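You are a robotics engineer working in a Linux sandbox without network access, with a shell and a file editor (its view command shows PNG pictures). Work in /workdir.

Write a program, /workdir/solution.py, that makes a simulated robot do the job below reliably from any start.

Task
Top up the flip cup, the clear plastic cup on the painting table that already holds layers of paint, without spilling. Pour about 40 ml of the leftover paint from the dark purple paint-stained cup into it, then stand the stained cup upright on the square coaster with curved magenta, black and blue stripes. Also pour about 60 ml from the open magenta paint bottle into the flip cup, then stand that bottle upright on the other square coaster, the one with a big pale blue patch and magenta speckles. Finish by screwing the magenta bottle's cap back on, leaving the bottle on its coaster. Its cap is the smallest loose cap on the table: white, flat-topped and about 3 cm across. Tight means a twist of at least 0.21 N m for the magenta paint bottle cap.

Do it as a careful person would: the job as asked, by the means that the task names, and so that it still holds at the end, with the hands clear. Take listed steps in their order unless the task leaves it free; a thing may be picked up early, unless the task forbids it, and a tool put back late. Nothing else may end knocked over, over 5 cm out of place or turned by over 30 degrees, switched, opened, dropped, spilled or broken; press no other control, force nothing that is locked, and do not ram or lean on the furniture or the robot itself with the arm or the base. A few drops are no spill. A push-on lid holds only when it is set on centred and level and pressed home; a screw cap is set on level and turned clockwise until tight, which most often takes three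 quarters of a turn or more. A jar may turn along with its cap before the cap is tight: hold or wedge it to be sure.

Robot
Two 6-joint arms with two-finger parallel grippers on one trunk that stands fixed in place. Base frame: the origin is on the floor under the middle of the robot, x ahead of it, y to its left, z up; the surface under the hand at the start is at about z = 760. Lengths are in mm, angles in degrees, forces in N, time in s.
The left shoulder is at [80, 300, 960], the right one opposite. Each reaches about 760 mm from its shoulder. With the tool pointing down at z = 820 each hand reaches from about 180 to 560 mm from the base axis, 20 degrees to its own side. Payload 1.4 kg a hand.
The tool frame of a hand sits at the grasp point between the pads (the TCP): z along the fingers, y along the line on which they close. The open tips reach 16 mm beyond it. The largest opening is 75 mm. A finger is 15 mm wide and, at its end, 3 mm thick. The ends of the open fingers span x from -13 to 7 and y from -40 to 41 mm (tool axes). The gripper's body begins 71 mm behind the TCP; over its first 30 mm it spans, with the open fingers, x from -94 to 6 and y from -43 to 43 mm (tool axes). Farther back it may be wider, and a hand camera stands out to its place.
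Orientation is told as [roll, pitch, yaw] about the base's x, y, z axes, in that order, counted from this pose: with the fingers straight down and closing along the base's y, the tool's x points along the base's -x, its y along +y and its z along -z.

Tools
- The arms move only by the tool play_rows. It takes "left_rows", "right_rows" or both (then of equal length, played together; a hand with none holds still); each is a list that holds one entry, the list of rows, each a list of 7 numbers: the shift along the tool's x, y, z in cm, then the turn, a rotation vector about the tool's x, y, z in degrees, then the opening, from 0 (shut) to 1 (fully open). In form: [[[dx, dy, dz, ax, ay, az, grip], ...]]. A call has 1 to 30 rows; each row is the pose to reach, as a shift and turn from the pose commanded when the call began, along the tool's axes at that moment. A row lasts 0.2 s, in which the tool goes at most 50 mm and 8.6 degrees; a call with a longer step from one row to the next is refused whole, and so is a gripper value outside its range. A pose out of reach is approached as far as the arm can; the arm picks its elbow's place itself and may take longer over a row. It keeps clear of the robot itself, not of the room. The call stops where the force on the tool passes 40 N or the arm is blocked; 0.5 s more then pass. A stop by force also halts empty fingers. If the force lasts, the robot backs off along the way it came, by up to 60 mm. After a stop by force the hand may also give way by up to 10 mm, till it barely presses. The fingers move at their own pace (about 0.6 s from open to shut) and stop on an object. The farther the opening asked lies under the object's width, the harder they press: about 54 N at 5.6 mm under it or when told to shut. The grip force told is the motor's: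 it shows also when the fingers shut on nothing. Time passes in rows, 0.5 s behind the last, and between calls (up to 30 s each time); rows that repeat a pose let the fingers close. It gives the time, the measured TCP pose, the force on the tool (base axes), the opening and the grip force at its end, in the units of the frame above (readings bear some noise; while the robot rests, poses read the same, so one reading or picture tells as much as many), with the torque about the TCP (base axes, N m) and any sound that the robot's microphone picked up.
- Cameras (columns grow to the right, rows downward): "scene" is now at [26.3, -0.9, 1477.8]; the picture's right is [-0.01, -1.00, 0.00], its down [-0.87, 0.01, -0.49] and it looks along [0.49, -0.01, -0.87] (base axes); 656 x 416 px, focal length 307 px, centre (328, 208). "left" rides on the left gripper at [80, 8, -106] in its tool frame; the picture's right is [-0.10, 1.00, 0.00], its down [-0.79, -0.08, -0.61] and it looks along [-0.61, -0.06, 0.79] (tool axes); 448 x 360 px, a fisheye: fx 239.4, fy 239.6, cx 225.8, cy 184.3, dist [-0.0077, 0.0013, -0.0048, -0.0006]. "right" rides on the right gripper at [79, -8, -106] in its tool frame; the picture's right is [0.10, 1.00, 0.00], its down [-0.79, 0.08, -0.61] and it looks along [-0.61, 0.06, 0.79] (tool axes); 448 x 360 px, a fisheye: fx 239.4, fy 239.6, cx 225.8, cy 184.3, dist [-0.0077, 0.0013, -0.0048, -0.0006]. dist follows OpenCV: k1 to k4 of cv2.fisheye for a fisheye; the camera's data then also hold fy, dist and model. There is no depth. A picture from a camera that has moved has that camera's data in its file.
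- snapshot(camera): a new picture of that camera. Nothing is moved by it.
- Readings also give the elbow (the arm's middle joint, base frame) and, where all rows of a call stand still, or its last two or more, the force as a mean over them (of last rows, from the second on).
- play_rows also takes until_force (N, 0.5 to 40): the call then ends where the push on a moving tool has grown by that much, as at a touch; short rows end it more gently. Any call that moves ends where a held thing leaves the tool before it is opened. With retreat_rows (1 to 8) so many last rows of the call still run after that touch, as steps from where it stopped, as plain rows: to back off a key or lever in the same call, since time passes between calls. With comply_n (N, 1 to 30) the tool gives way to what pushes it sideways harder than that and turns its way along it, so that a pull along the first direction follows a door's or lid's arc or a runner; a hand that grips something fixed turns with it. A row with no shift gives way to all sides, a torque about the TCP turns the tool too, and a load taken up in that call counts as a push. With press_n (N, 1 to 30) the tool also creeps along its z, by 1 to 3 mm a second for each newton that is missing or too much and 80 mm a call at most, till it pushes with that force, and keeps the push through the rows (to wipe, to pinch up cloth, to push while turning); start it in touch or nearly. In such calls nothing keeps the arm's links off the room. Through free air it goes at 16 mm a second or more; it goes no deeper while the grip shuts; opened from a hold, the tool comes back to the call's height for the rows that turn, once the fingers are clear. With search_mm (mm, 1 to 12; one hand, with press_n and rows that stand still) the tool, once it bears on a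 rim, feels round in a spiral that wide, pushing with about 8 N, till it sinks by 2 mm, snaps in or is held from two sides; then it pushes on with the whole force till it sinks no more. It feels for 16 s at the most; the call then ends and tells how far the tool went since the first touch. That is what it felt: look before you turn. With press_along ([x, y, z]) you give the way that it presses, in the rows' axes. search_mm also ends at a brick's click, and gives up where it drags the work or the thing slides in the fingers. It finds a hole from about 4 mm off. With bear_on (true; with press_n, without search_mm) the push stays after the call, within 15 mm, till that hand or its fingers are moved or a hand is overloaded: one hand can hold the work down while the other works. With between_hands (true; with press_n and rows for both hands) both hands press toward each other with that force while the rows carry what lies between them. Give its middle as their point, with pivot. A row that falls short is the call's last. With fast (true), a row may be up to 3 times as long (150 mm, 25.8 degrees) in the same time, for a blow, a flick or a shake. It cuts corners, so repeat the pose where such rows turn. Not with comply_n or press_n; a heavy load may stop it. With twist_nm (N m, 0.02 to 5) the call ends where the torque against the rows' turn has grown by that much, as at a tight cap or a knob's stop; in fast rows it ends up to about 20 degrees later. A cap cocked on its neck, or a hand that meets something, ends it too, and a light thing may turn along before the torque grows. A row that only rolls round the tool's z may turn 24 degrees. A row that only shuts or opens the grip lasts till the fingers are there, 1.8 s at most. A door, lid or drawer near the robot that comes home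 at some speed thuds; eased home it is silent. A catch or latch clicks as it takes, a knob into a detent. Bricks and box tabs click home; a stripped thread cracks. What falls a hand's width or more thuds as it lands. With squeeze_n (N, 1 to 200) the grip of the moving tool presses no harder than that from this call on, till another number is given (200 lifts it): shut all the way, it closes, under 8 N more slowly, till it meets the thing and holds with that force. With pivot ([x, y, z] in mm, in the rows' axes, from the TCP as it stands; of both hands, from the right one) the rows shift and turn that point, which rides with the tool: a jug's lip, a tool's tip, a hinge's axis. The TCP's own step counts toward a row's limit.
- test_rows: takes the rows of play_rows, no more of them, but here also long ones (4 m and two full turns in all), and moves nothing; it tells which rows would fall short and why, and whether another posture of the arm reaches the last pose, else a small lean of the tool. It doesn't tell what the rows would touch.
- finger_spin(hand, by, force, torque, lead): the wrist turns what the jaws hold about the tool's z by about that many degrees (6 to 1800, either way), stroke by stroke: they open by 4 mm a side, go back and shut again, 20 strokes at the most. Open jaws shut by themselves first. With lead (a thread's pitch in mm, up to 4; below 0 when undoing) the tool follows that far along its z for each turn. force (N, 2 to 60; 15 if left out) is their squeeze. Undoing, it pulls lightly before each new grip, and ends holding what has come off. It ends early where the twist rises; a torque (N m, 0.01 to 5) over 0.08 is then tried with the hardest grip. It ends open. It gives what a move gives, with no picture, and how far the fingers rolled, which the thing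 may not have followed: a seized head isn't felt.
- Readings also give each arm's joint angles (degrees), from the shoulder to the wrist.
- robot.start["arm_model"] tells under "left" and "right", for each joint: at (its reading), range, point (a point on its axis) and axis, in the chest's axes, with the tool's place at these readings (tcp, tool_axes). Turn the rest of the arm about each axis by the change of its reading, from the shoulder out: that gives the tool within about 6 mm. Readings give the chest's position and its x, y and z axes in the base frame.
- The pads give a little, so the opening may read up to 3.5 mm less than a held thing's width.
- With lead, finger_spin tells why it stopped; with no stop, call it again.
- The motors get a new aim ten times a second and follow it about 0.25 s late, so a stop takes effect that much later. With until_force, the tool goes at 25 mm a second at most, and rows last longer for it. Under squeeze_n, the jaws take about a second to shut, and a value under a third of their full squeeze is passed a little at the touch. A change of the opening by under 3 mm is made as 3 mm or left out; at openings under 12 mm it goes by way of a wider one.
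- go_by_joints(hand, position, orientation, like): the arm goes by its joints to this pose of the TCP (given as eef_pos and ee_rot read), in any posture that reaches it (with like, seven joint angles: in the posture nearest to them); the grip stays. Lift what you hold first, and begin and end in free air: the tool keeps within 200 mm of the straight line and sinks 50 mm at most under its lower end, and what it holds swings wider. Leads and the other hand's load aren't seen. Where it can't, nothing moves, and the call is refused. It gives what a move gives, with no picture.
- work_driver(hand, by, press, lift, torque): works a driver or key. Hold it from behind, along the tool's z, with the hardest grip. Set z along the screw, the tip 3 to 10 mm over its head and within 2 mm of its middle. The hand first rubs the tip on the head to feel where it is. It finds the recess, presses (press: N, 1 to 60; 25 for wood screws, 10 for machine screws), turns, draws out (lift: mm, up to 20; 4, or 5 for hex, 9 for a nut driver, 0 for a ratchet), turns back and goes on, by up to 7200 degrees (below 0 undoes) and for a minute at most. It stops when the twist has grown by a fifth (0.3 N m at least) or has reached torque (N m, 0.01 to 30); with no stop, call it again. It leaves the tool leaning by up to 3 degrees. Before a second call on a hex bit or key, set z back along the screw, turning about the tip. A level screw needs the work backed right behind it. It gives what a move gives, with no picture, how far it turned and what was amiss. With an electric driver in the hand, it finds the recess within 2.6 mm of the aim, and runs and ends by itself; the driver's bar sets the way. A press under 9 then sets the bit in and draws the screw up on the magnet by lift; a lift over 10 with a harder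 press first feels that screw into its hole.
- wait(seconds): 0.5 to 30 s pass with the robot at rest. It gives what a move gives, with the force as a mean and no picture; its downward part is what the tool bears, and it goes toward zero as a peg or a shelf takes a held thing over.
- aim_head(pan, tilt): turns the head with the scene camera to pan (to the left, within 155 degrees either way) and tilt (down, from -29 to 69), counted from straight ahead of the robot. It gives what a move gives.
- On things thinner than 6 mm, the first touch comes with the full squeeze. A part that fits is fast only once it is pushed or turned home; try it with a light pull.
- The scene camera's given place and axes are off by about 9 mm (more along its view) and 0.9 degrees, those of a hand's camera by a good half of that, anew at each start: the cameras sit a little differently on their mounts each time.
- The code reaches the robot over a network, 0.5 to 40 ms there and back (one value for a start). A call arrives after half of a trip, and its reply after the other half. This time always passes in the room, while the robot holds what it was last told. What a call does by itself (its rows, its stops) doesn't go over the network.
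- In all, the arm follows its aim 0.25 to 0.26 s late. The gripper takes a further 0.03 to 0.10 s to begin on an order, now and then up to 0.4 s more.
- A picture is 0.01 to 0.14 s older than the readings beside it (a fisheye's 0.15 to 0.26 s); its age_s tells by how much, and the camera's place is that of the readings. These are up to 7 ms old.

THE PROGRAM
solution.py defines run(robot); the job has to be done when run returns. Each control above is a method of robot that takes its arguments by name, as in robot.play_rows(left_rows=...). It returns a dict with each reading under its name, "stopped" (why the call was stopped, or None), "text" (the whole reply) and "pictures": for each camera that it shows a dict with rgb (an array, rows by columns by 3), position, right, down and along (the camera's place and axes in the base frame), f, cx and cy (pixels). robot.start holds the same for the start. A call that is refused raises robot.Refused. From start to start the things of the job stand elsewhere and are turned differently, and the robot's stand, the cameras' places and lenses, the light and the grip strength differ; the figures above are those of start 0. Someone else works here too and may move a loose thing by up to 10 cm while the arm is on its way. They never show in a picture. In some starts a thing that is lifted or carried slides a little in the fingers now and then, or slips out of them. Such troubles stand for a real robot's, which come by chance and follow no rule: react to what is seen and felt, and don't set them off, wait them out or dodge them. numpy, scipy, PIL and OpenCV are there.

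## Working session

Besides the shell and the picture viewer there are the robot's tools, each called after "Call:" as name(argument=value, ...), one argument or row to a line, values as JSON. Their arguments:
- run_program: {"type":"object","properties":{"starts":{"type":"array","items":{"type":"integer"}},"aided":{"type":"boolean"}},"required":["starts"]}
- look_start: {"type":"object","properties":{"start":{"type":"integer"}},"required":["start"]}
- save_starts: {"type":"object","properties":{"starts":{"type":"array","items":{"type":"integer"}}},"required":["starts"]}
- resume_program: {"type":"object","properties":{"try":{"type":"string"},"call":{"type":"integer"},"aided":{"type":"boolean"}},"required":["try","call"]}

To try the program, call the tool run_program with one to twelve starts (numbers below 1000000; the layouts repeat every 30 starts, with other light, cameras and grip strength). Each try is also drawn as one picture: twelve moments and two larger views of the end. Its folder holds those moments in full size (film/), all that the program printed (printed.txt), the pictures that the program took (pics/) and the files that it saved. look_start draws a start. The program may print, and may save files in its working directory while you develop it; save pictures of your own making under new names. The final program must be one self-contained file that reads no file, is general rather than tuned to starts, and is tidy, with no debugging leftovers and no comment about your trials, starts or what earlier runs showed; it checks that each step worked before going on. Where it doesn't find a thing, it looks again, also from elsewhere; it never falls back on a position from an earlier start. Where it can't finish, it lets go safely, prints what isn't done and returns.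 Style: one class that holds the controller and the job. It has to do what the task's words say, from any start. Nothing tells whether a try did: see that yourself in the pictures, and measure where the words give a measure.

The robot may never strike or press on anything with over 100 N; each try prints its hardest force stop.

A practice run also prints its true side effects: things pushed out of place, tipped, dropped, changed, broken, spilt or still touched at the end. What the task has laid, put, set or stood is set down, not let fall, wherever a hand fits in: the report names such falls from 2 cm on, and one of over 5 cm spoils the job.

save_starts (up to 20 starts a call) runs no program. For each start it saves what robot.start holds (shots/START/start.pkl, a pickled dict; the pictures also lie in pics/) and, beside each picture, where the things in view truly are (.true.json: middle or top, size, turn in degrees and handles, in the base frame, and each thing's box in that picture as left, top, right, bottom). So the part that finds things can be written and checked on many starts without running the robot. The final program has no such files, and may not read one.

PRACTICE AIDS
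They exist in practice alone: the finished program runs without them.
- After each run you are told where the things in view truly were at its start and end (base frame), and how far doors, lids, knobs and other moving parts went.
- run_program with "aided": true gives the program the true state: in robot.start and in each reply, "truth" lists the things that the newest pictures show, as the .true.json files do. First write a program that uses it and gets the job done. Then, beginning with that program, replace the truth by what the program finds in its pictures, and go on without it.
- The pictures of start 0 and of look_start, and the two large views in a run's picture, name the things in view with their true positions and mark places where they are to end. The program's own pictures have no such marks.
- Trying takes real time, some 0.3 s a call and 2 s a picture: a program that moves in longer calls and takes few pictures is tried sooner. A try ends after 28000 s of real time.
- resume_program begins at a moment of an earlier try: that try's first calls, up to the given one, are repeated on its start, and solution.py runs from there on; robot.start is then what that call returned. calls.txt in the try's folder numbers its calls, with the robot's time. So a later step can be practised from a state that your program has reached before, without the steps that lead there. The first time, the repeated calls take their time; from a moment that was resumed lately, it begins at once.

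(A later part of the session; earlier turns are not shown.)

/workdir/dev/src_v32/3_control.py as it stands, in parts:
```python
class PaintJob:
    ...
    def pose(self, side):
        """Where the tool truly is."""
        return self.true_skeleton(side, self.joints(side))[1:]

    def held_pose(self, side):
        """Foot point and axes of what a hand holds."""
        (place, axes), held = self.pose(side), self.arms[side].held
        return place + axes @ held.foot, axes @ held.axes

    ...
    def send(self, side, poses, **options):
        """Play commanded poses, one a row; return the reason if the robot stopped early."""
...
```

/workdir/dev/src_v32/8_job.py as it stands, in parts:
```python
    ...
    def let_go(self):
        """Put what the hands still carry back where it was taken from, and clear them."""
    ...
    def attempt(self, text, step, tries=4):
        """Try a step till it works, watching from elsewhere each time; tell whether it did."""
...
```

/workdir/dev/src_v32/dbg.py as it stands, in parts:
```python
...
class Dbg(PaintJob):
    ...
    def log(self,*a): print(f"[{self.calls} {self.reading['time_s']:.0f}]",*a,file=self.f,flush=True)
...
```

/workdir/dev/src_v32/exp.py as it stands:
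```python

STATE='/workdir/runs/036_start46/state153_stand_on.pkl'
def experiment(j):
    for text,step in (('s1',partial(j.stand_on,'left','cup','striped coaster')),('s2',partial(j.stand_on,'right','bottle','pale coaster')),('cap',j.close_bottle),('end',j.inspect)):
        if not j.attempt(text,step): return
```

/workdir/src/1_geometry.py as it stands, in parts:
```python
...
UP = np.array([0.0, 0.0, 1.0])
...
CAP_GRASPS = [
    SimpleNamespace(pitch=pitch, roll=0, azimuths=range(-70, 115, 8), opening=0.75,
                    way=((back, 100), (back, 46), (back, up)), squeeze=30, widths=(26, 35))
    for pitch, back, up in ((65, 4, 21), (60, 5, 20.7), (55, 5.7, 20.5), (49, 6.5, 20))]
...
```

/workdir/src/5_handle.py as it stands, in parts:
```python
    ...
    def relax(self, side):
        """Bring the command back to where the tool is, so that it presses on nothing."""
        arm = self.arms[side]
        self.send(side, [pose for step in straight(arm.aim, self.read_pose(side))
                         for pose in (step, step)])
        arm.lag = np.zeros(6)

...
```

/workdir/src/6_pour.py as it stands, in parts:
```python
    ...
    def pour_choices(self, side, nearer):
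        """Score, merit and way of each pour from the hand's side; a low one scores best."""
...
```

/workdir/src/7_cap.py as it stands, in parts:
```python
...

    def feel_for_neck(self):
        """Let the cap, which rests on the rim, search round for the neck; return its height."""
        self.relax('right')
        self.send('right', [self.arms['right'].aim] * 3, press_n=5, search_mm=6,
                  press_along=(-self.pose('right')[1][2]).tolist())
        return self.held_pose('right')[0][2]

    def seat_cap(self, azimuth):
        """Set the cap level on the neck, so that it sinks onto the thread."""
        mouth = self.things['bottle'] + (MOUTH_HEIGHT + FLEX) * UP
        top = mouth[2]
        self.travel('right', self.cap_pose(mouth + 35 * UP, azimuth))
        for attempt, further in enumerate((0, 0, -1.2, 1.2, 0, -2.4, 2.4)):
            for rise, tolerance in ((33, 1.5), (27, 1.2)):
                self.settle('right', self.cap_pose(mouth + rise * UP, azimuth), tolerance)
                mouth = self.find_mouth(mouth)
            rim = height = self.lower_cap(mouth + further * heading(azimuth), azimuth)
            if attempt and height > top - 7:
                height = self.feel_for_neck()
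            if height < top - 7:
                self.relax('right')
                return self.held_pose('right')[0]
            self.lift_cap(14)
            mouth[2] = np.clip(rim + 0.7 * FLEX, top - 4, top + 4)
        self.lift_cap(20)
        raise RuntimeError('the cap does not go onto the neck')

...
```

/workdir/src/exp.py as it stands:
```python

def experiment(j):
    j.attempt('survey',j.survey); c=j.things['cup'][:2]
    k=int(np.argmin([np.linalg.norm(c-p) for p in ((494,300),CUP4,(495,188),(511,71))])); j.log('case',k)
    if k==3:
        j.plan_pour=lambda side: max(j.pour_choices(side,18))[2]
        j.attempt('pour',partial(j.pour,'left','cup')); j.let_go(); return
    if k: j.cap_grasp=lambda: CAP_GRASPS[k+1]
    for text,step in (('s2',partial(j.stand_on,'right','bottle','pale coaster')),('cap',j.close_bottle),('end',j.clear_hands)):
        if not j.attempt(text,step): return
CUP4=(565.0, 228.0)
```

```bash
cd /workdir; sed -n 78,125p runs/040_start52/log.txt | cut -c1-260
```

```text
[124 179] pursue left [433.3  97.6 871. ] [ 11.  32. 139. -67.  33. -10.] 33
[128 191] search bottle [30] 12 [ 0.7 -4.7] 0.76
[131 196]   -> reach_for True 2s
[132 197] == seat_cap 72
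[133 197] >> test_rows ['every row is in reach']
[133 197] pursue right [449.7  38.5 992.1] [ 35.  45.  43.  67.  68. -34.] 20
[140 208]   hold cap [31] [6.1 5.4] err [ 1.8 -2.   3.1] tilt 1.0 1 w 30.3 => err [ 1.7 -1.7  2.2] tilt 1.5 d [0.4 0.2 0.8] 0.6
[140 208]   mouth [452.7  49.1 938.2] d [0.9 4.5 0. ] rel [-4.8 -4.3 28.5] true rel [-5.  -2.  27.5] tilts 1 0
[145 212]   hold cap [32] [5.2 5.1] err [ 1.6 -2.5  2. ] tilt 0.2 1 w 30.3 => err [ 1.8 -2.2  2. ] tilt 0.8 d [-0.5 -0.1  0.3] -0.6
[145 212]   mouth [452.7  48.  938.2] d [ 0.  -1.1  0. ] rel [ 0.5  1.6 26.4] true rel [ 0.   3.  25.5] tilts 1 0
[158 224]   lowered [ 0.8  0.7 -0.3] [4.4, 1.9, 5.3] true rel [1.  3.  0.5] tilts 1 0
[162 227]   hold cap [33] [5.1 5. ] err [ 3.1 -1.9  1.7] tilt 0.0 0 w 30.3 => err [ 2.9 -2.   1.8] tilt 0.3 d [-0.   0.1 -0.2] -0.3
[162 227]   mouth [453.2  49.  938.8] d [0.5 1.  0. ] rel [-1.  -1.3 34.6] true rel [-2.   1.  34.5] tilts 0 0
[166 230]   hold cap [34] [5.8 5.2] err [ 1.5 -1.   2.6] tilt 0.2 0 w 30.3 => err [ 1.5 -0.5  1.8] tilt 1.9 d [0.3 0.2 0.8] 1.8
[166 230]   mouth [452.9  48.7 938.8] d [-0.3 -0.3  0. ] rel [ 0.8  0.2 27.5] true rel [ 1.   1.  27.5] tilts 0 0
[179 242]   lowered [ 2.2  0.4 -0.7] [6.9, 3.7, 3.7] true rel [3.  3.  0.5] tilts 2 0
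[181 261] >> play_rows ['the right tool went since the first touch: [2.8, 4.4, 0.2]']
[181 261]   twist 72.5 [-0.05, 0.04, -0.07] [-4.2, -2.6, 8.5] [460.5  56.7 937.4] true rel [7.  9.  2.5] tilts 12 1 [-32.0, -82.0]
[188 269]   hold cap [35] [5.3 5.1] err [ 1.6 -1.4  1.1] tilt 0.4 2 w 30.3 => err [ 1.4 -1.   1.3] tilt 1.0 d [-0.4  0.2  0.1] -0.7
[188 269]   mouth [449.8  46.  938.9] d [-3.1 -2.7  0. ] rel [ 3.9  3.7 34.9] true rel [ 4.   5.  35.5] tilts 2 0
[191 271]   hold cap [36] [5.3 5.1] err [ 1.6 -1.2  1.4] tilt 0.2 1 w 30.3 => err [ 1.9 -1.8  1.6] tilt 0.3 d [ 0.2 -0.5 -0.4] -0.1
[191 271]   mouth [449.5  45.5 938.9] d [-0.3 -0.5  0. ] rel [ 0.7 -0.6 27.2] true rel [ 0.   1.  27.5] tilts 1 0
[204 283]   lowered [  0.5  -0.  -11.8] [2.2, 1.5, 3.0] true rel [  0.    1.  -10.5] tilts 0 0
[205 286]   -> seat_cap [448.3  44.5 925.2] 5s
[205 286] == screw 72 16
[206 289]   swivel 16 56.4 False [ 2.5 -0.4  1.1] [-4.3, -4.2, 9.3] [0.04, -0.08, 0.1] 30.3 true rel [  2.    1.  -11.5] tilts 1 1 [-88.0, -83.0]
[209 295]   swivel 72 -57.2 False [-11.8 -20.  -29.5] [-3.2, -2.0, 1.6] [-0.04, -0.06, -0.07] 43.5 true rel [  1.    0.  -10.5] tilts 1 1 [-90.0, -85.0]
[215 306]   swivel 16 56.4 False [ 0.2 -1.6 -0.9] [2.9, 2.1, 0.3] [-0.24, -0.07, 0.15] 30.6 true rel [  1.   -1.  -11.5] tilts 1 1 [-146.0, -85.0]
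[218 313]   swivel 72 -57.3 False [ -8.5 -12.1 -24.3] [0.5, 0.1, 3.1] [0.0, -0.1, -0.04] 43.2 true rel [  1.   -1.  -11.5] tilts 1 1 [-147.0, -85.0]
[224 322]   swivel 16 56.1 False [ 1.8 -2.   1.1] [-3.6, -4.6, -0.6] [-0.19, -0.1, 0.11] 30.9 true rel [  1.    0.  -12.5] tilts 1 1 [157.0, -85.0]
[227 330]   swivel 72 -57.4 False [-10.2 -15.  -25.8] [-0.5, -1.8, 2.1] [-0.01, -0.03, -0.02] 42.5 true rel [  1.    0.  -12.5] tilts 1 1 [156.0, -85.0]
[231 338]   swivel 16 56.2 False [ 0.6 -2.2 -1.2] [-0.4, -1.2, -0.3] [-0.2, 0.02, 0.14] 30.6 true rel [  2.   -1.  -12.5] tilts 1 1 [100.0, -85.0]
[234 345]   swivel 72 -57.3 False [ -8.1 -12.4 -25.8] [-5.5, -3.7, 1.4] [-0.01, -0.1, 0.0] 43.9 true rel [  1.    0.  -12.5] tilts 1 1 [100.0, -85.0]
[240 355] >> play_rows ['stopped in row 10 (right hand): the torque grew by the amount asked; the commanded pose is now the measured one']
[241 357]   swivel 16 34.1 True [-1.7 -3.  -3.2] [0.2, 0.4, 0.6] [-0.04, 0.06, -0.09] 30.6 true rel [  2.    0.  -13.5] tilts 1 1 [66.0, -85.0]
[243 360]   twist 37.7 [-0.04, 0.01, -0.01] [-0.6, 0.5, -0.2] [446.3  42.  922. ] true rel [  2.    0.  -13.5] tilts 1 1 [66.0, -85.0]
[244 360]   twist 37.6 [-0.01, 0.04, 0.12] [0.4, -1.3, 0.5] [446.2  42.1 922.1] true rel [  2.    0.  -13.5] tilts 1 1 [66.0, -85.0]
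[245 361]   twist 37.5 [0.03, 0.03, 0.2] [0.7, 0.0, 0.0] [446.3  42.  922.1] true rel [  2.    0.  -13.5] tilts 1 1 [66.0, -85.0]
[246 362]   twist 37.3 [0.07, 0.02, 0.25] [4.9, 2.9, 0.7] [446.3  41.9 922.3] true rel [  1.    0.  -13.5] tilts 1 1 [66.0, -85.0]
[247 363]   twist 37.0 [0.16, -0.04, 0.35] [0.2, -1.5, 0.5] [446.1  42.1 922.1] true rel [  1.    0.  -13.5] tilts 1 1 [66.0, -85.0]
[248 364]   twist 36.4 [0.13, -0.03, 0.35] [-0.6, -1.1, 0.8] [446.1  42.1 922.1] true rel [  1.    0.  -13.5] tilts 1 1 [65.0, -85.0]
[249 365]   twist 36.0 [0.1, -0.04, 0.39] [0.6, -1.3, -0.4] [445.9  42.  922.1] true rel [  1.    0.  -13.5] tilts 1 1 [64.0, -85.0]
[250 366]   twist 35.4 [0.18, -0.04, 0.4] [-1.6, -3.1, 0.1] [445.8  42.1 922.1] true rel [  1.    0.  -13.5] tilts 1 1 [64.0, -85.0]
[251 367]   twist 34.8 [0.13, -0.04, 0.4] [-1.4, -1.8, 0.1] [445.3  42.  922. ] true rel [  2.    0.  -13.5] tilts 1 1 [63.0, -85.0]
[252 368]   twist 34.2 [0.23, -0.12, 0.43] [-3.1, -4.4, 0.2] [444.6  41.9 922.3] true rel [  1.    0.  -13.5] tilts 1 1 [63.0, -86.0]
[253 369]   twist 33.9 [0.11, -0.13, 0.44] [0.1, -2.5, 0.2] [444.5  41.9 922.2] true rel [  1.    0.  -13.5] tilts 1 1 [62.0, -86.0]
[254 370]   twist 33.1 [0.03, 0.09, 0.39] [4.0, 2.1, 1.5] [444.4  41.8 922.2] true rel [  1.   -1.  -13.5] tilts 1 1 [62.0, -86.0]
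[255 371]   twist 32.2 [0.09, -0.04, 0.38] [-2.4, -3.3, -0.9] [444.6  41.7 922.1] true rel [  2.    0.  -13.5] tilts 1 1 [61.0, -86.0]
```

```bash
cd /workdir; grep -A1 "since the first touch" runs/*/log.txt | cut -c1-250 | tail -60; grep -c "lowered" runs/*/log.txt | grep -v ":0" | tr '\n' ' '
```

```text
--
runs/019_start2/log.txt:[542 860] >> play_rows None ['the right tool went since the first touch: [2.0, 4.9, 2.8]', 'stops so far: 2, the hardest at 40 N']
runs/019_start2/log.txt-[543 864] >> play_rows None ['right hand out of reach, approached as far as the arm can: row 19 (row 19: the arm would meet the other arm; short by 14.0 mm and 2.0 degrees)', 'stops so far: 2, the hardest at 40 N']
--
runs/019_start2/log.txt:[565 906] >> play_rows None ['the right tool went since the first touch: [1.8, -3.2, -8.8]', 'stops so far: 2, the hardest at 40 N']
runs/019_start2/log.txt-[566 909] >> play_rows None ['stops so far: 2, the hardest at 40 N']
--
runs/019_start2/log.txt:[584 935] >> play_rows stopped in row 5 (right hand): it sank and bears again, or is held from two sides; the commanded pose is now the measured one ['the right tool went since the first touch: [-1.8, -5.0, -17.1]', 'stops so 
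runs/019_start2/log.txt-[585 936] >> wait None ['stops so far: 2, the hardest at 40 N']
--
runs/019_start3/log.txt:[359 467] >> play_rows None ['the right tool went since the first touch: [-0.8, 1.1, -0.7]']
runs/019_start3/log.txt-[368 478] look 119 right True 25 32
--
runs/019_start3/log.txt:[375 501] >> play_rows None ['the right tool went since the first touch: [1.5, 2.3, -0.6]']
runs/019_start3/log.txt-[384 515] look 121 right True 24 29
--
runs/019_start3/log.txt:[394 540] >> play_rows None ['the right tool went since the first touch: [1.9, 2.4, 0.6]']
runs/019_start3/log.txt-[403 556] look 123 right True 20 23
--
runs/019_start3/log.txt:[416 585] >> play_rows None ['the right tool went since the first touch: [1.4, 1.0, -3.1]']
runs/019_start3/log.txt-[417 589] >> play_rows stopped in row 16 (right hand): the arm was blocked (hand on the other arm); the commanded pose is now the measured one ['stops so far: 1', 'stopped in row 16 (right hand): the arm was blocked (hand on t
--
runs/019_start3/log.txt:[455 674] >> play_rows None ['the right tool went since the first touch: [3.1, 1.2, -1.8]', 'stops so far: 1']
runs/019_start3/log.txt-[456 676] >> play_rows None ['stops so far: 1']
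--
runs/019_start3/log.txt:[474 712] >> play_rows None ['the right tool went since the first touch: [1.7, -0.4, -5.8]', 'stops so far: 1']
runs/019_start3/log.txt-[475 714] >> play_rows None ['stops so far: 1']
--
runs/019_start3/log.txt:[490 751] >> play_rows None ['the right tool went since the first touch: [3.3, 1.4, -8.0]', 'stops so far: 1']
runs/019_start3/log.txt-[491 754] >> play_rows None ['stops so far: 1']
--
runs/019_start3/log.txt:[512 797] >> play_rows None ['the right tool went since the first touch: [3.9, 2.9, -1.2]', 'stops so far: 1']
runs/019_start3/log.txt-[513 801] >> play_rows None ["right hand out of reach, approached as far as the arm can: row 15 (row 15: the arm would meet the robot's body; short by 7.0 mm and 0.0 degrees)", 'stops so far: 1']
--
runs/019_start3/log.txt:[552 882] >> play_rows None ['the right tool went since the first touch: [-4.0, -2.6, -25.4]', 'stops so far: 2']
runs/019_start3/log.txt-[553 885] >> play_rows None ['stops so far: 2']
--
runs/028_start4/log.txt:[336 416] >> play_rows ['the right tool went since the first touch: [-0.4, 0.6, 1.1]']
runs/028_start4/log.txt-[338 417] SEARCH (3, 0) 6 18 [5.3 4.5 1.9] [-0.7, -2.1, 7.1] true rel [4.  3.  1.5] tilts 10 0 30.4
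--
runs/028_start4/log.txt:[357 452] >> play_rows ['the right tool went since the first touch: [-1.1, -0.7, 0.0]']
runs/028_start4/log.txt-[359 453] SEARCH (0, 3) 6 18 [0.1 2.9 1.3] [1.8, 0.8, 7.2] true rel [1.  3.  0.5] tilts 1 0 30.4
--
runs/028_start4/log.txt:[377 473] >> play_rows ['the right tool went since the first touch: [-0.2, -3.3, -9.9]', 'stopped in row 3 (right hand): it sank and bears again, or is held from two sides; the commanded pose is now the measured one']
runs/028_start4/log.txt-[380 476] SEARCH (-3, 0) 6 5 [-2.7 -3.9 -9.1] [0.4, 0.5, -0.1] true rel [ -1.   -1.  -10.5] tilts 1 1 30.4
--
runs/028_start4/log.txt:[402 512] >> play_rows ['the right tool went since the first touch: [-2.6, -1.5, -0.4]']
runs/028_start4/log.txt-[404 514] SEARCH (0, -3) 6 18 [ -3.   -1.1 -10. ] [-2.8, -2.9, 5.0] true rel [ -2.   -2.  -11.5] tilts 2 2 30.4
--
runs/028_start4/log.txt:[421 546] >> play_rows ['the right tool went since the first touch: [-0.9, 0.2, 0.4]']
runs/028_start4/log.txt-[423 547] SEARCH (3, 3) 9 18 [4.2 5.1 1.5] [-4.3, -5.4, 6.8] true rel [6.  6.  1.5] tilts 3 1 30.4
--
runs/028_start4/log.txt:[441 575] >> play_rows ['the right tool went since the first touch: [0.5, 0.2, -10.6]', 'stopped in row 3 (right hand): it sank and bears again, or is held from two sides; the commanded pose is now the measured one']
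runs/028_start4/log.txt-[444 577] SEARCH (-3, -3) 9 14 [-2.  -1.9 -8.4] [-0.5, -0.7, 0.3] true rel [  1.    0.  -10.5] tilts 0 0 30.4
--
runs/029_start16/log.txt:[370 473] >> play_rows ['the right tool went since the first touch: [-1.5, -0.2, 0.6]']
runs/029_start16/log.txt-[370 473]   twist 87.8 [0.12, -0.09, 0.13] [0.6, -1.9, 6.1] [353.4  42.6 940.9] true rel [2.  1.  1.5] tilts 6 0 [-15.0, -26.0]
--
runs/040_start52/log.txt:[181 261] >> play_rows ['the right tool went since the first touch: [2.8, 4.4, 0.2]']
runs/040_start52/log.txt-[181 261]   twist 72.5 [-0.05, 0.04, -0.07] [-4.2, -2.6, 8.5] [460.5  56.7 937.4] true rel [7.  9.  2.5] tilts 12 1 [-32.0, -82.0]
runs/020_start0/log.txt:2 runs/020_start2/log.txt:2 runs/020_start4/log.txt:5 runs/020_start6/log.txt:1 runs/028_start4/log.txt:6 runs/029_start16/log.txt:3 runs/029_start19/log.txt:1 runs/029_start8/log.txt:1 runs/031_start14/log.txt:10 runs/031_start2/log.txt:1 runs/031_start4/log.txt:2 runs/031_start8/log.txt:1 runs/034_start11/log.txt:1 runs/034_start12/log.txt:2 runs/034_start13/log.txt:1 runs/034_start15/log.txt:2 runs/034_start5/log.txt:2 runs/034_start7/log.txt:2 runs/034_start9/log.txt:1 runs/035_start10/log.txt:1 runs/035_start14/log.txt:1 runs/035_start17/log.txt:2 runs/035_start18/log.txt:2 runs/035_start19/log.txt:1 runs/035_start4/log.txt:1 runs/035_start6/log.txt:2 runs/036_start32/log.txt:1 runs/036_start44/log.txt:2 runs/036_start46/log.txt:1 runs/036_start49/log.txt:2 runs/037_start46/log.txt:2 runs/040_start52/log.txt:3 
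```

```bash
cd /workdir; python3 - <<'E'
p='src/7_cap.py'; s=open(p).read()
a=s.index("    def feel_for_neck"); b=s.index("    def seat_cap")
s=s[:a]+'''    def feel_for_neck(self):
        """Let the cap, which rests on the rim, search round for the neck; return its height."""
        self.relax('right')
        sank = self.send('right', [self.arms['right'].aim] * 3, press_n=5, search_mm=6,
                         press_along=(-self.pose('right')[1][2]).tolist())
        if not sank:
            # Only a stop brings the command back from the depth to which the press has crept.
            place, axes = self.arms['right'].aim
            self.send('right', [(place - depth * UP, axes) for depth in range(4, 25, 4)],
                      until_force=1)
        return self.held_pose('right')[0][2]

'''+s[b:]
s=s.replace("if attempt and height > top - 7:","if attempt > 1 and height > top - 7:")
s=s.replace("enumerate((0, 0, -1.2, 1.2, 0, -2.4, 2.4))","enumerate((0, 0, 0, -1.2, 1.2, -2.4, 2.4))")
open(p,'w').write(s)
open('src/exp.py','w').write('''

def experiment(j):
    j.attempt('survey',j.survey); c=j.things['cup'][:2]
    k=int(np.argmin([np.linalg.norm(c-p) for p in ((494,300),CUP4,(495,188),(511,71))])); j.log('case',k)
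    if k==3:
        Dbg.plan_pour=lambda self,side: max(self.pour_choices(side,18))[2]
        j.attempt('pour',partial(j.pour,'left','cup')); j.let_go(); return
    if k: Dbg.cap_grasp=lambda self: CAP_GRASPS[k+1]
    else:
        low=Dbg.lower_cap; count=[0]
        def biased(self,m,az):
            count[0]+=1
            return low(self,m+(np.array([-3,4,0]) if count[0]<=3 else 0),az)
        Dbg.lower_cap=biased
    for text,step in (('s2',partial(j.stand_on,'right','bottle','pale coaster')),('cap',j.close_bottle),('end',j.clear_hands)):
        if not j.attempt(text,step): return
CUP4=(565.0, 228.0)
''')
E
sh src/mk.sh exp.py; cat src/6_pour.py
```

```text
    # ---- Pouring ----

    def pour_pose(self, side, way, tilt, rise=0):
        """The tool's pose that tilts the held thing with its lip over the flip cup, just clear."""
        held, flip = self.arms[side].held, self.things['flip cup']
        azimuth, toward, nearer = way
        height, radius = SHAPES[held.name][-1]
        lean = turn(np.cross(UP, heading(toward)) * tilt)
        axes = lean @ turn([0, 0, azimuth])
        lip = flip - 6 * heading(toward) + nearer * heading(azimuth_of(SHOULDERS[side] - flip))
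        foot = lip - lean @ (radius * heading(toward) + height * UP)
        place, tool = self.tool_pose(side, foot, axes)
        hand = hand_spheres(side, place, tool, self.width(side))
        body = np.vstack([hand, np.c_[foot + held.skin @ axes.T, np.zeros(len(held.skin))]])
        aside = np.hypot(*(body[:, :2] - flip[:2]).T) - FLIP_SHAPE[-1, 1] - body[:, 3]
        below = body[:, 3] + POUR_GAP - np.maximum(aside - 8, 0) * 1.2 - (body[:, 2] - flip[2])
        return place + (FLIP_SHAPE[-1, 0] + below.max() + rise) * UP, tool

    def pour_poses(self, side, way):
        tilts = POURS[self.arms[side].held.name].tilts
        over = self.pour_pose(side, way, tilts[0], 40 - 1.5 * way[2])
        return [over] + [self.pour_pose(side, way, tilt) for tilt in tilts]

    def pour_choices(self, side, nearer):
        """Score, merit and way of each pour from the hand's side; a low one scores best."""
        held = self.arms[side].held
        lip = held.foot + held.axes[:, 2] * SHAPES[held.name][-1, 0]
        for azimuth, aside in itertools.product(range(-130, 91, 5), (45, 60, 75, 90)):
            for toward in (azimuth - aside, azimuth + aside):
                way, across = (azimuth, toward, nearer), -SIGN[side] * heading(toward)[1]
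                if across < 0:
                    continue
                poses = self.pour_poses(side, way)
                merit = self.merit(side, poses, ignore=['flip cup'], other=())
                fall = (poses[3][0] + poses[3][1] @ lip)[2] - TABLE - FLIP_SHAPE[-1, 0]
                yield merit - fall / 300 + across / 5 + aside / 250, merit, way

    def plan_pour(self, side):
        """The fingers' azimuth, the pour's direction, and how far it stays short of the middle."""
        for nearer in (0, 9, 18):
            _, merit, way = max(self.pour_choices(side, nearer))
            if merit > 0.25:
                break
        if merit < 0:
            raise RuntimeError('the flip cup is out of reach')
        return way

    def approach_flip_cup(self, side):
        """Bring the watching hand and the paint to the flip cup; return the way to pour."""
        watcher = OTHER[side]
        self.glance()
        self.has_slid(side)
        for _ in range(4):
            planned = self.things['flip cup']
            way = self.plan_pour(side)
            poses = self.pour_poses(side, way)
            busy = poses + [self.pose(side)]
            self.watch(watcher, 'flip cup', 70, (270, 310, 360), (50, 58), busy)
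            if (np.linalg.norm(self.things['flip cup'] - planned) > 15
                    or not self.approach(side, self.route(side, poses[0]), 'flip cup', watcher)
                    or self.has_slid(side)):
                continue
            view = self.look(watcher)
            seen = self.find('flip cup', [view])
            if seen and np.linalg.norm(self.things['flip cup'] - planned) < 15:
                return way, view
        raise RuntimeError('the flip cup cannot be kept in view')

    def read_gauge(self, side, gauge):
        """Update the paint's rise by its edge on the wall and, once marbled, by its pattern."""
        view = self.snapshot(OTHER[side])
        level, contrast = paint_level(gauge, view, self.level - 4, self.level + 9)
        sure = contrast > 0.35 * gauge.contrast
        if sure:
            self.level = level
        gauge.rise = self.level - gauge.base
        if any(self.poured.values()):
            sure = follow_pattern(gauge, view) or sure and gauge.rise > max(gauge.swell, FIRST_RISE)
            gauge.rise = max(gauge.rise, gauge.swell)
        gauge.unsure = 0 if sure else gauge.unsure + 1

    def dose(self, side, way, gauge, wanted):
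        """Tilt step by step till the paint will rise by the wanted height; return the tilt."""
        plan = POURS[self.arms[side].held.name]
        tilt, history = plan.tilts[0], []
        for _ in range(150):
            if self.has_slid(side):
                break
            self.read_gauge(side, gauge)
            history.append((self.reading['time_s'], gauge.rise))
            then, before = history[max(len(history) - 3, 0)]
            rate = ML_PER_MM * max(gauge.rise - before, 0) / max(history[-1][0] - then, 0.5)
            flowing = gauge.rise > history[0][1] + FIRST_RISE
            if gauge.unsure > 2 or ML_PER_MM * (wanted - gauge.rise) < plan.tail + 0.5 * rate:
                break
            if gauge.unsure or flowing and rate > 3.5:
                self.call('wait', seconds=0.5)
            elif tilt < plan.tilts[-1]:
                tilt += plan.step if flowing else 2.0
                if self.glide(side, self.pour_pose(side, way, tilt)):
                    break
            else:
                break
        return tilt

    def pour(self, side, name):
        """Pour into the flip cup while the other hand watches the level."""
        plan = POURS[name]
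        self.take(side, name)
        if self.poured[name] < ENOUGH * plan.amount:
            self.pour_rest(side, name)
        if self.poured[name] < ENOUGH * plan.amount:
            raise RuntimeError(f'only {self.poured[name]:.0f} ml have come from the {name}')
        print(f'Poured about {self.poured[name]:.0f} ml from the {name}.')
        self.go_home()

    def pour_rest(self, side, name):
        """Tilt once for what is still missing, and back along the same way."""
        plan = POURS[name]
        way, view = self.approach_flip_cup(side)
        gauge = make_gauge(view, self.things['flip cup'])
        self.level, unseen = gauge.base, 0 if any(self.poured.values()) else SKIN_HEIGHT
        over, low = self.pour_poses(side, way)[:2]
        tilts = np.arange(plan.tilts[0], plan.tilts[-1], 3)
        path = np.array([self.joints_for(side, self.pour_pose(side, way, tilt)) for tilt in tilts])
        self.glide(side, low)
        self.settle(side, low, 3)
        tilt = self.dose(side, way, gauge, (plan.amount - self.poured[name]) / ML_PER_MM - unseen)
        self.follow(side, path[tilts <= tilt][::-1])
        self.call('wait', seconds=3.0)
        self.read_gauge(side, gauge)
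        if gauge.rise > FIRST_RISE:
            self.poured[name] += ML_PER_MM * (gauge.rise + unseen)
        self.glide(side, over)
```

Call:
run_program(
  starts=[52,34,51,50],
  aided=true,
)

```text
start 52: the program ran to its end; ended at 400 s after 284 calls; force stops 0; side effects: none; picture: runs/041_start52/film.png
truly, at the start (base frame, mm): paint stained cup middle [494.0, 300.0, 822.0], turned -66.0 degrees; flip cup middle [585.0, 44.0, 822.0], turned 109.0 degrees; magenta and black coaster middle [321.0, 193.0, 763.0], turned -178.0 degrees; magenta paint bottle middle [573.0, -141.0, 845.0], turned -82.0 degrees; pale blue and magenta coaster middle [457.0, 38.0, 763.0], turned 23.0 degrees; magenta paint bottle cap middle [420.0, -110.0, 768.0], turned -90.0 degrees; purple coated stir stick middle [700.0, -350.0, 761.0], turned -4.0 degrees; clean stir stick middle [696.0, -380.0, 761.0], turned -1.0 degrees; clean stir stick middle [692.0, -410.0, 761.0], turned 2.0 degrees; plastic riser middle [718.0, 476.0, 791.0], turned -90.0 degrees
truly, at the end (base frame, mm): paint stained cup middle [494.0, 300.0, 822.0], turned -66.0 degrees; flip cup middle [585.0, 44.0, 822.0], turned 109.0 degrees; magenta and black coaster middle [321.0, 193.0, 763.0], turned -178.0 degrees; magenta paint bottle middle [458.0, 40.0, 852.0], turned -84.0 degrees; pale blue and magenta coaster middle [457.0, 39.0, 763.0], turned 23.0 degrees; magenta paint bottle cap middle [458.0, 40.0, 932.0], turned 71.0 degrees; clean stir stick middle [696.0, -380.0, 761.0], turned -1.0 degrees; clean stir stick middle [692.0, -410.0, 761.0], turned 2.0 degrees; purple coated stir stick middle [700.0, -350.0, 761.0], turned -4.0 degrees
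The cap is tight after 265 degrees, at about 0.33 N m.

start 34: the program ran to its end; ended at 388 s after 289 calls; force stops 0; side effects: none; picture: runs/041_start34/film.png
truly, at the start (base frame, mm): paint stained cup middle [565.0, 228.0, 822.0], turned 94.0 degrees; flip cup middle [634.0, 45.0, 822.0], turned 94.0 degrees; magenta and black coaster middle [403.0, 173.0, 763.0], turned 149.0 degrees; magenta paint bottle middle [624.0, -224.0, 845.0], turned -123.0 degrees; pale blue and magenta coaster middle [434.0, 15.0, 763.0], turned -169.0 degrees; magenta paint bottle cap middle [470.0, -160.0, 768.0], turned -90.0 degrees; purple coated stir stick middle [750.0, -400.0, 761.0], turned -4.0 degrees; clean stir stick middle [746.0, -430.0, 761.0], turned -1.0 degrees; clean stir stick middle [742.0, -460.0, 761.0], turned 2.0 degrees; plastic riser middle [768.0, 426.0, 791.0], turned -90.0 degrees
truly, at the end (base frame, mm): paint stained cup middle [565.0, 228.0, 822.0], turned 94.0 degrees; flip cup middle [634.0, 45.0, 822.0], turned 94.0 degrees; magenta and black coaster middle [403.0, 173.0, 763.0], turned 149.0 degrees; magenta paint bottle middle [434.0, 16.0, 852.0], turned -124.0 degrees; pale blue and magenta coaster middle [434.0, 15.0, 763.0], turned -169.0 degrees; magenta paint bottle cap middle [434.0, 16.0, 932.0], turned 87.0 degrees
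The cap is tight after 260 degrees, at about 0.41 N m.

start 51: the program ran to its end; ended at 363 s after 275 calls; force stops 0; side effects: none; picture: runs/041_start51/film.png
truly, at the start (base frame, mm): paint stained cup middle [495.0, 188.0, 822.0], turned -74.0 degrees; flip cup middle [569.0, -38.0, 822.0], turned -75.0 degrees; magenta and black coaster middle [326.0, 193.0, 763.0], turned -72.0 degrees; magenta paint bottle middle [514.0, -191.0, 845.0], turned -60.0 degrees; pale blue and magenta coaster middle [405.0, 34.0, 763.0], turned -70.0 degrees; magenta paint bottle cap middle [420.0, -110.0, 768.0], turned -90.0 degrees; purple coated stir stick middle [700.0, -350.0, 761.0], turned -4.0 degrees; clean stir stick middle [696.0, -380.0, 761.0], turned -1.0 degrees; clean stir stick middle [692.0, -410.0, 761.0], turned 2.0 degrees; plastic riser middle [718.0, 476.0, 791.0], turned -90.0 degrees; orange stained stir stick middle [668.0, 56.0, 761.0], turned -85.0 degrees; plastic riser middle [739.0, 44.0, 791.0], turned -90.0 degrees
truly, at the end (base frame, mm): paint stained cup middle [495.0, 188.0, 822.0], turned -74.0 degrees; flip cup middle [569.0, -38.0, 822.0], turned -75.0 degrees; magenta and black coaster middle [326.0, 193.0, 763.0], turned -72.0 degrees; magenta paint bottle middle [403.0, 33.0, 852.0], turned -61.0 degrees; pale blue and magenta coaster middle [405.0, 34.0, 763.0], turned -70.0 degrees; magenta paint bottle cap middle [403.0, 33.0, 932.0], turned 81.0 degrees; clean stir stick middle [696.0, -380.0, 761.0], turned -1.0 degrees; clean stir stick middle [692.0, -410.0, 761.0], turned 2.0 degrees; purple coated stir stick middle [700.0, -350.0, 761.0], turned -4.0 degrees
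The cap is tight after 260 degrees, at about 0.32 N m.

start 50: the program ran to its end; ended at 169 s after 174 calls; force stops 0; side effects: none; picture: runs/041_start50/film.png
truly, at the start (base frame, mm): paint stained cup middle [511.0, 71.0, 822.0], turned -176.0 degrees; flip cup middle [584.0, -179.0, 822.0], turned -69.0 degrees; magenta and black coaster middle [377.0, 47.0, 763.0], turned 95.0 degrees; magenta paint bottle middle [634.0, -307.0, 845.0], turned -65.0 degrees; pale blue and magenta coaster middle [451.0, -78.0, 763.0], turned 1.0 degrees; magenta paint bottle cap middle [420.0, -210.0, 768.0], turned -90.0 degrees; plastic riser middle [718.0, 376.0, 791.0], turned -90.0 degrees; purple coated stir stick middle [700.0, -450.0, 761.0], turned -4.0 degrees; clean stir stick middle [696.0, -480.0, 761.0], turned -1.0 degrees; clean stir stick middle [692.0, -510.0, 761.0], turned 2.0 degrees; orange stained stir stick middle [668.0, -44.0, 761.0], turned -85.0 degrees; plastic riser middle [739.0, -56.0, 791.0], turned -90.0 degrees
truly, at the end (base frame, mm): paint stained cup middle [507.0, 67.0, 822.0], turned -172.0 degrees; flip cup middle [584.0, -179.0, 822.0], turned -69.0 degrees; magenta and black coaster middle [377.0, 47.0, 763.0], turned 95.0 degrees; magenta paint bottle middle [634.0, -307.0, 845.0], turned -65.0 degrees; pale blue and magenta coaster middle [451.0, -78.0, 763.0], turned 1.0 degrees; magenta paint bottle cap middle [420.0, -210.0, 768.0], turned -90.0 degrees; plastic riser middle [718.0, 376.0, 791.0], turned -90.0 degrees
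Poured about 40 ml from the cup.
```

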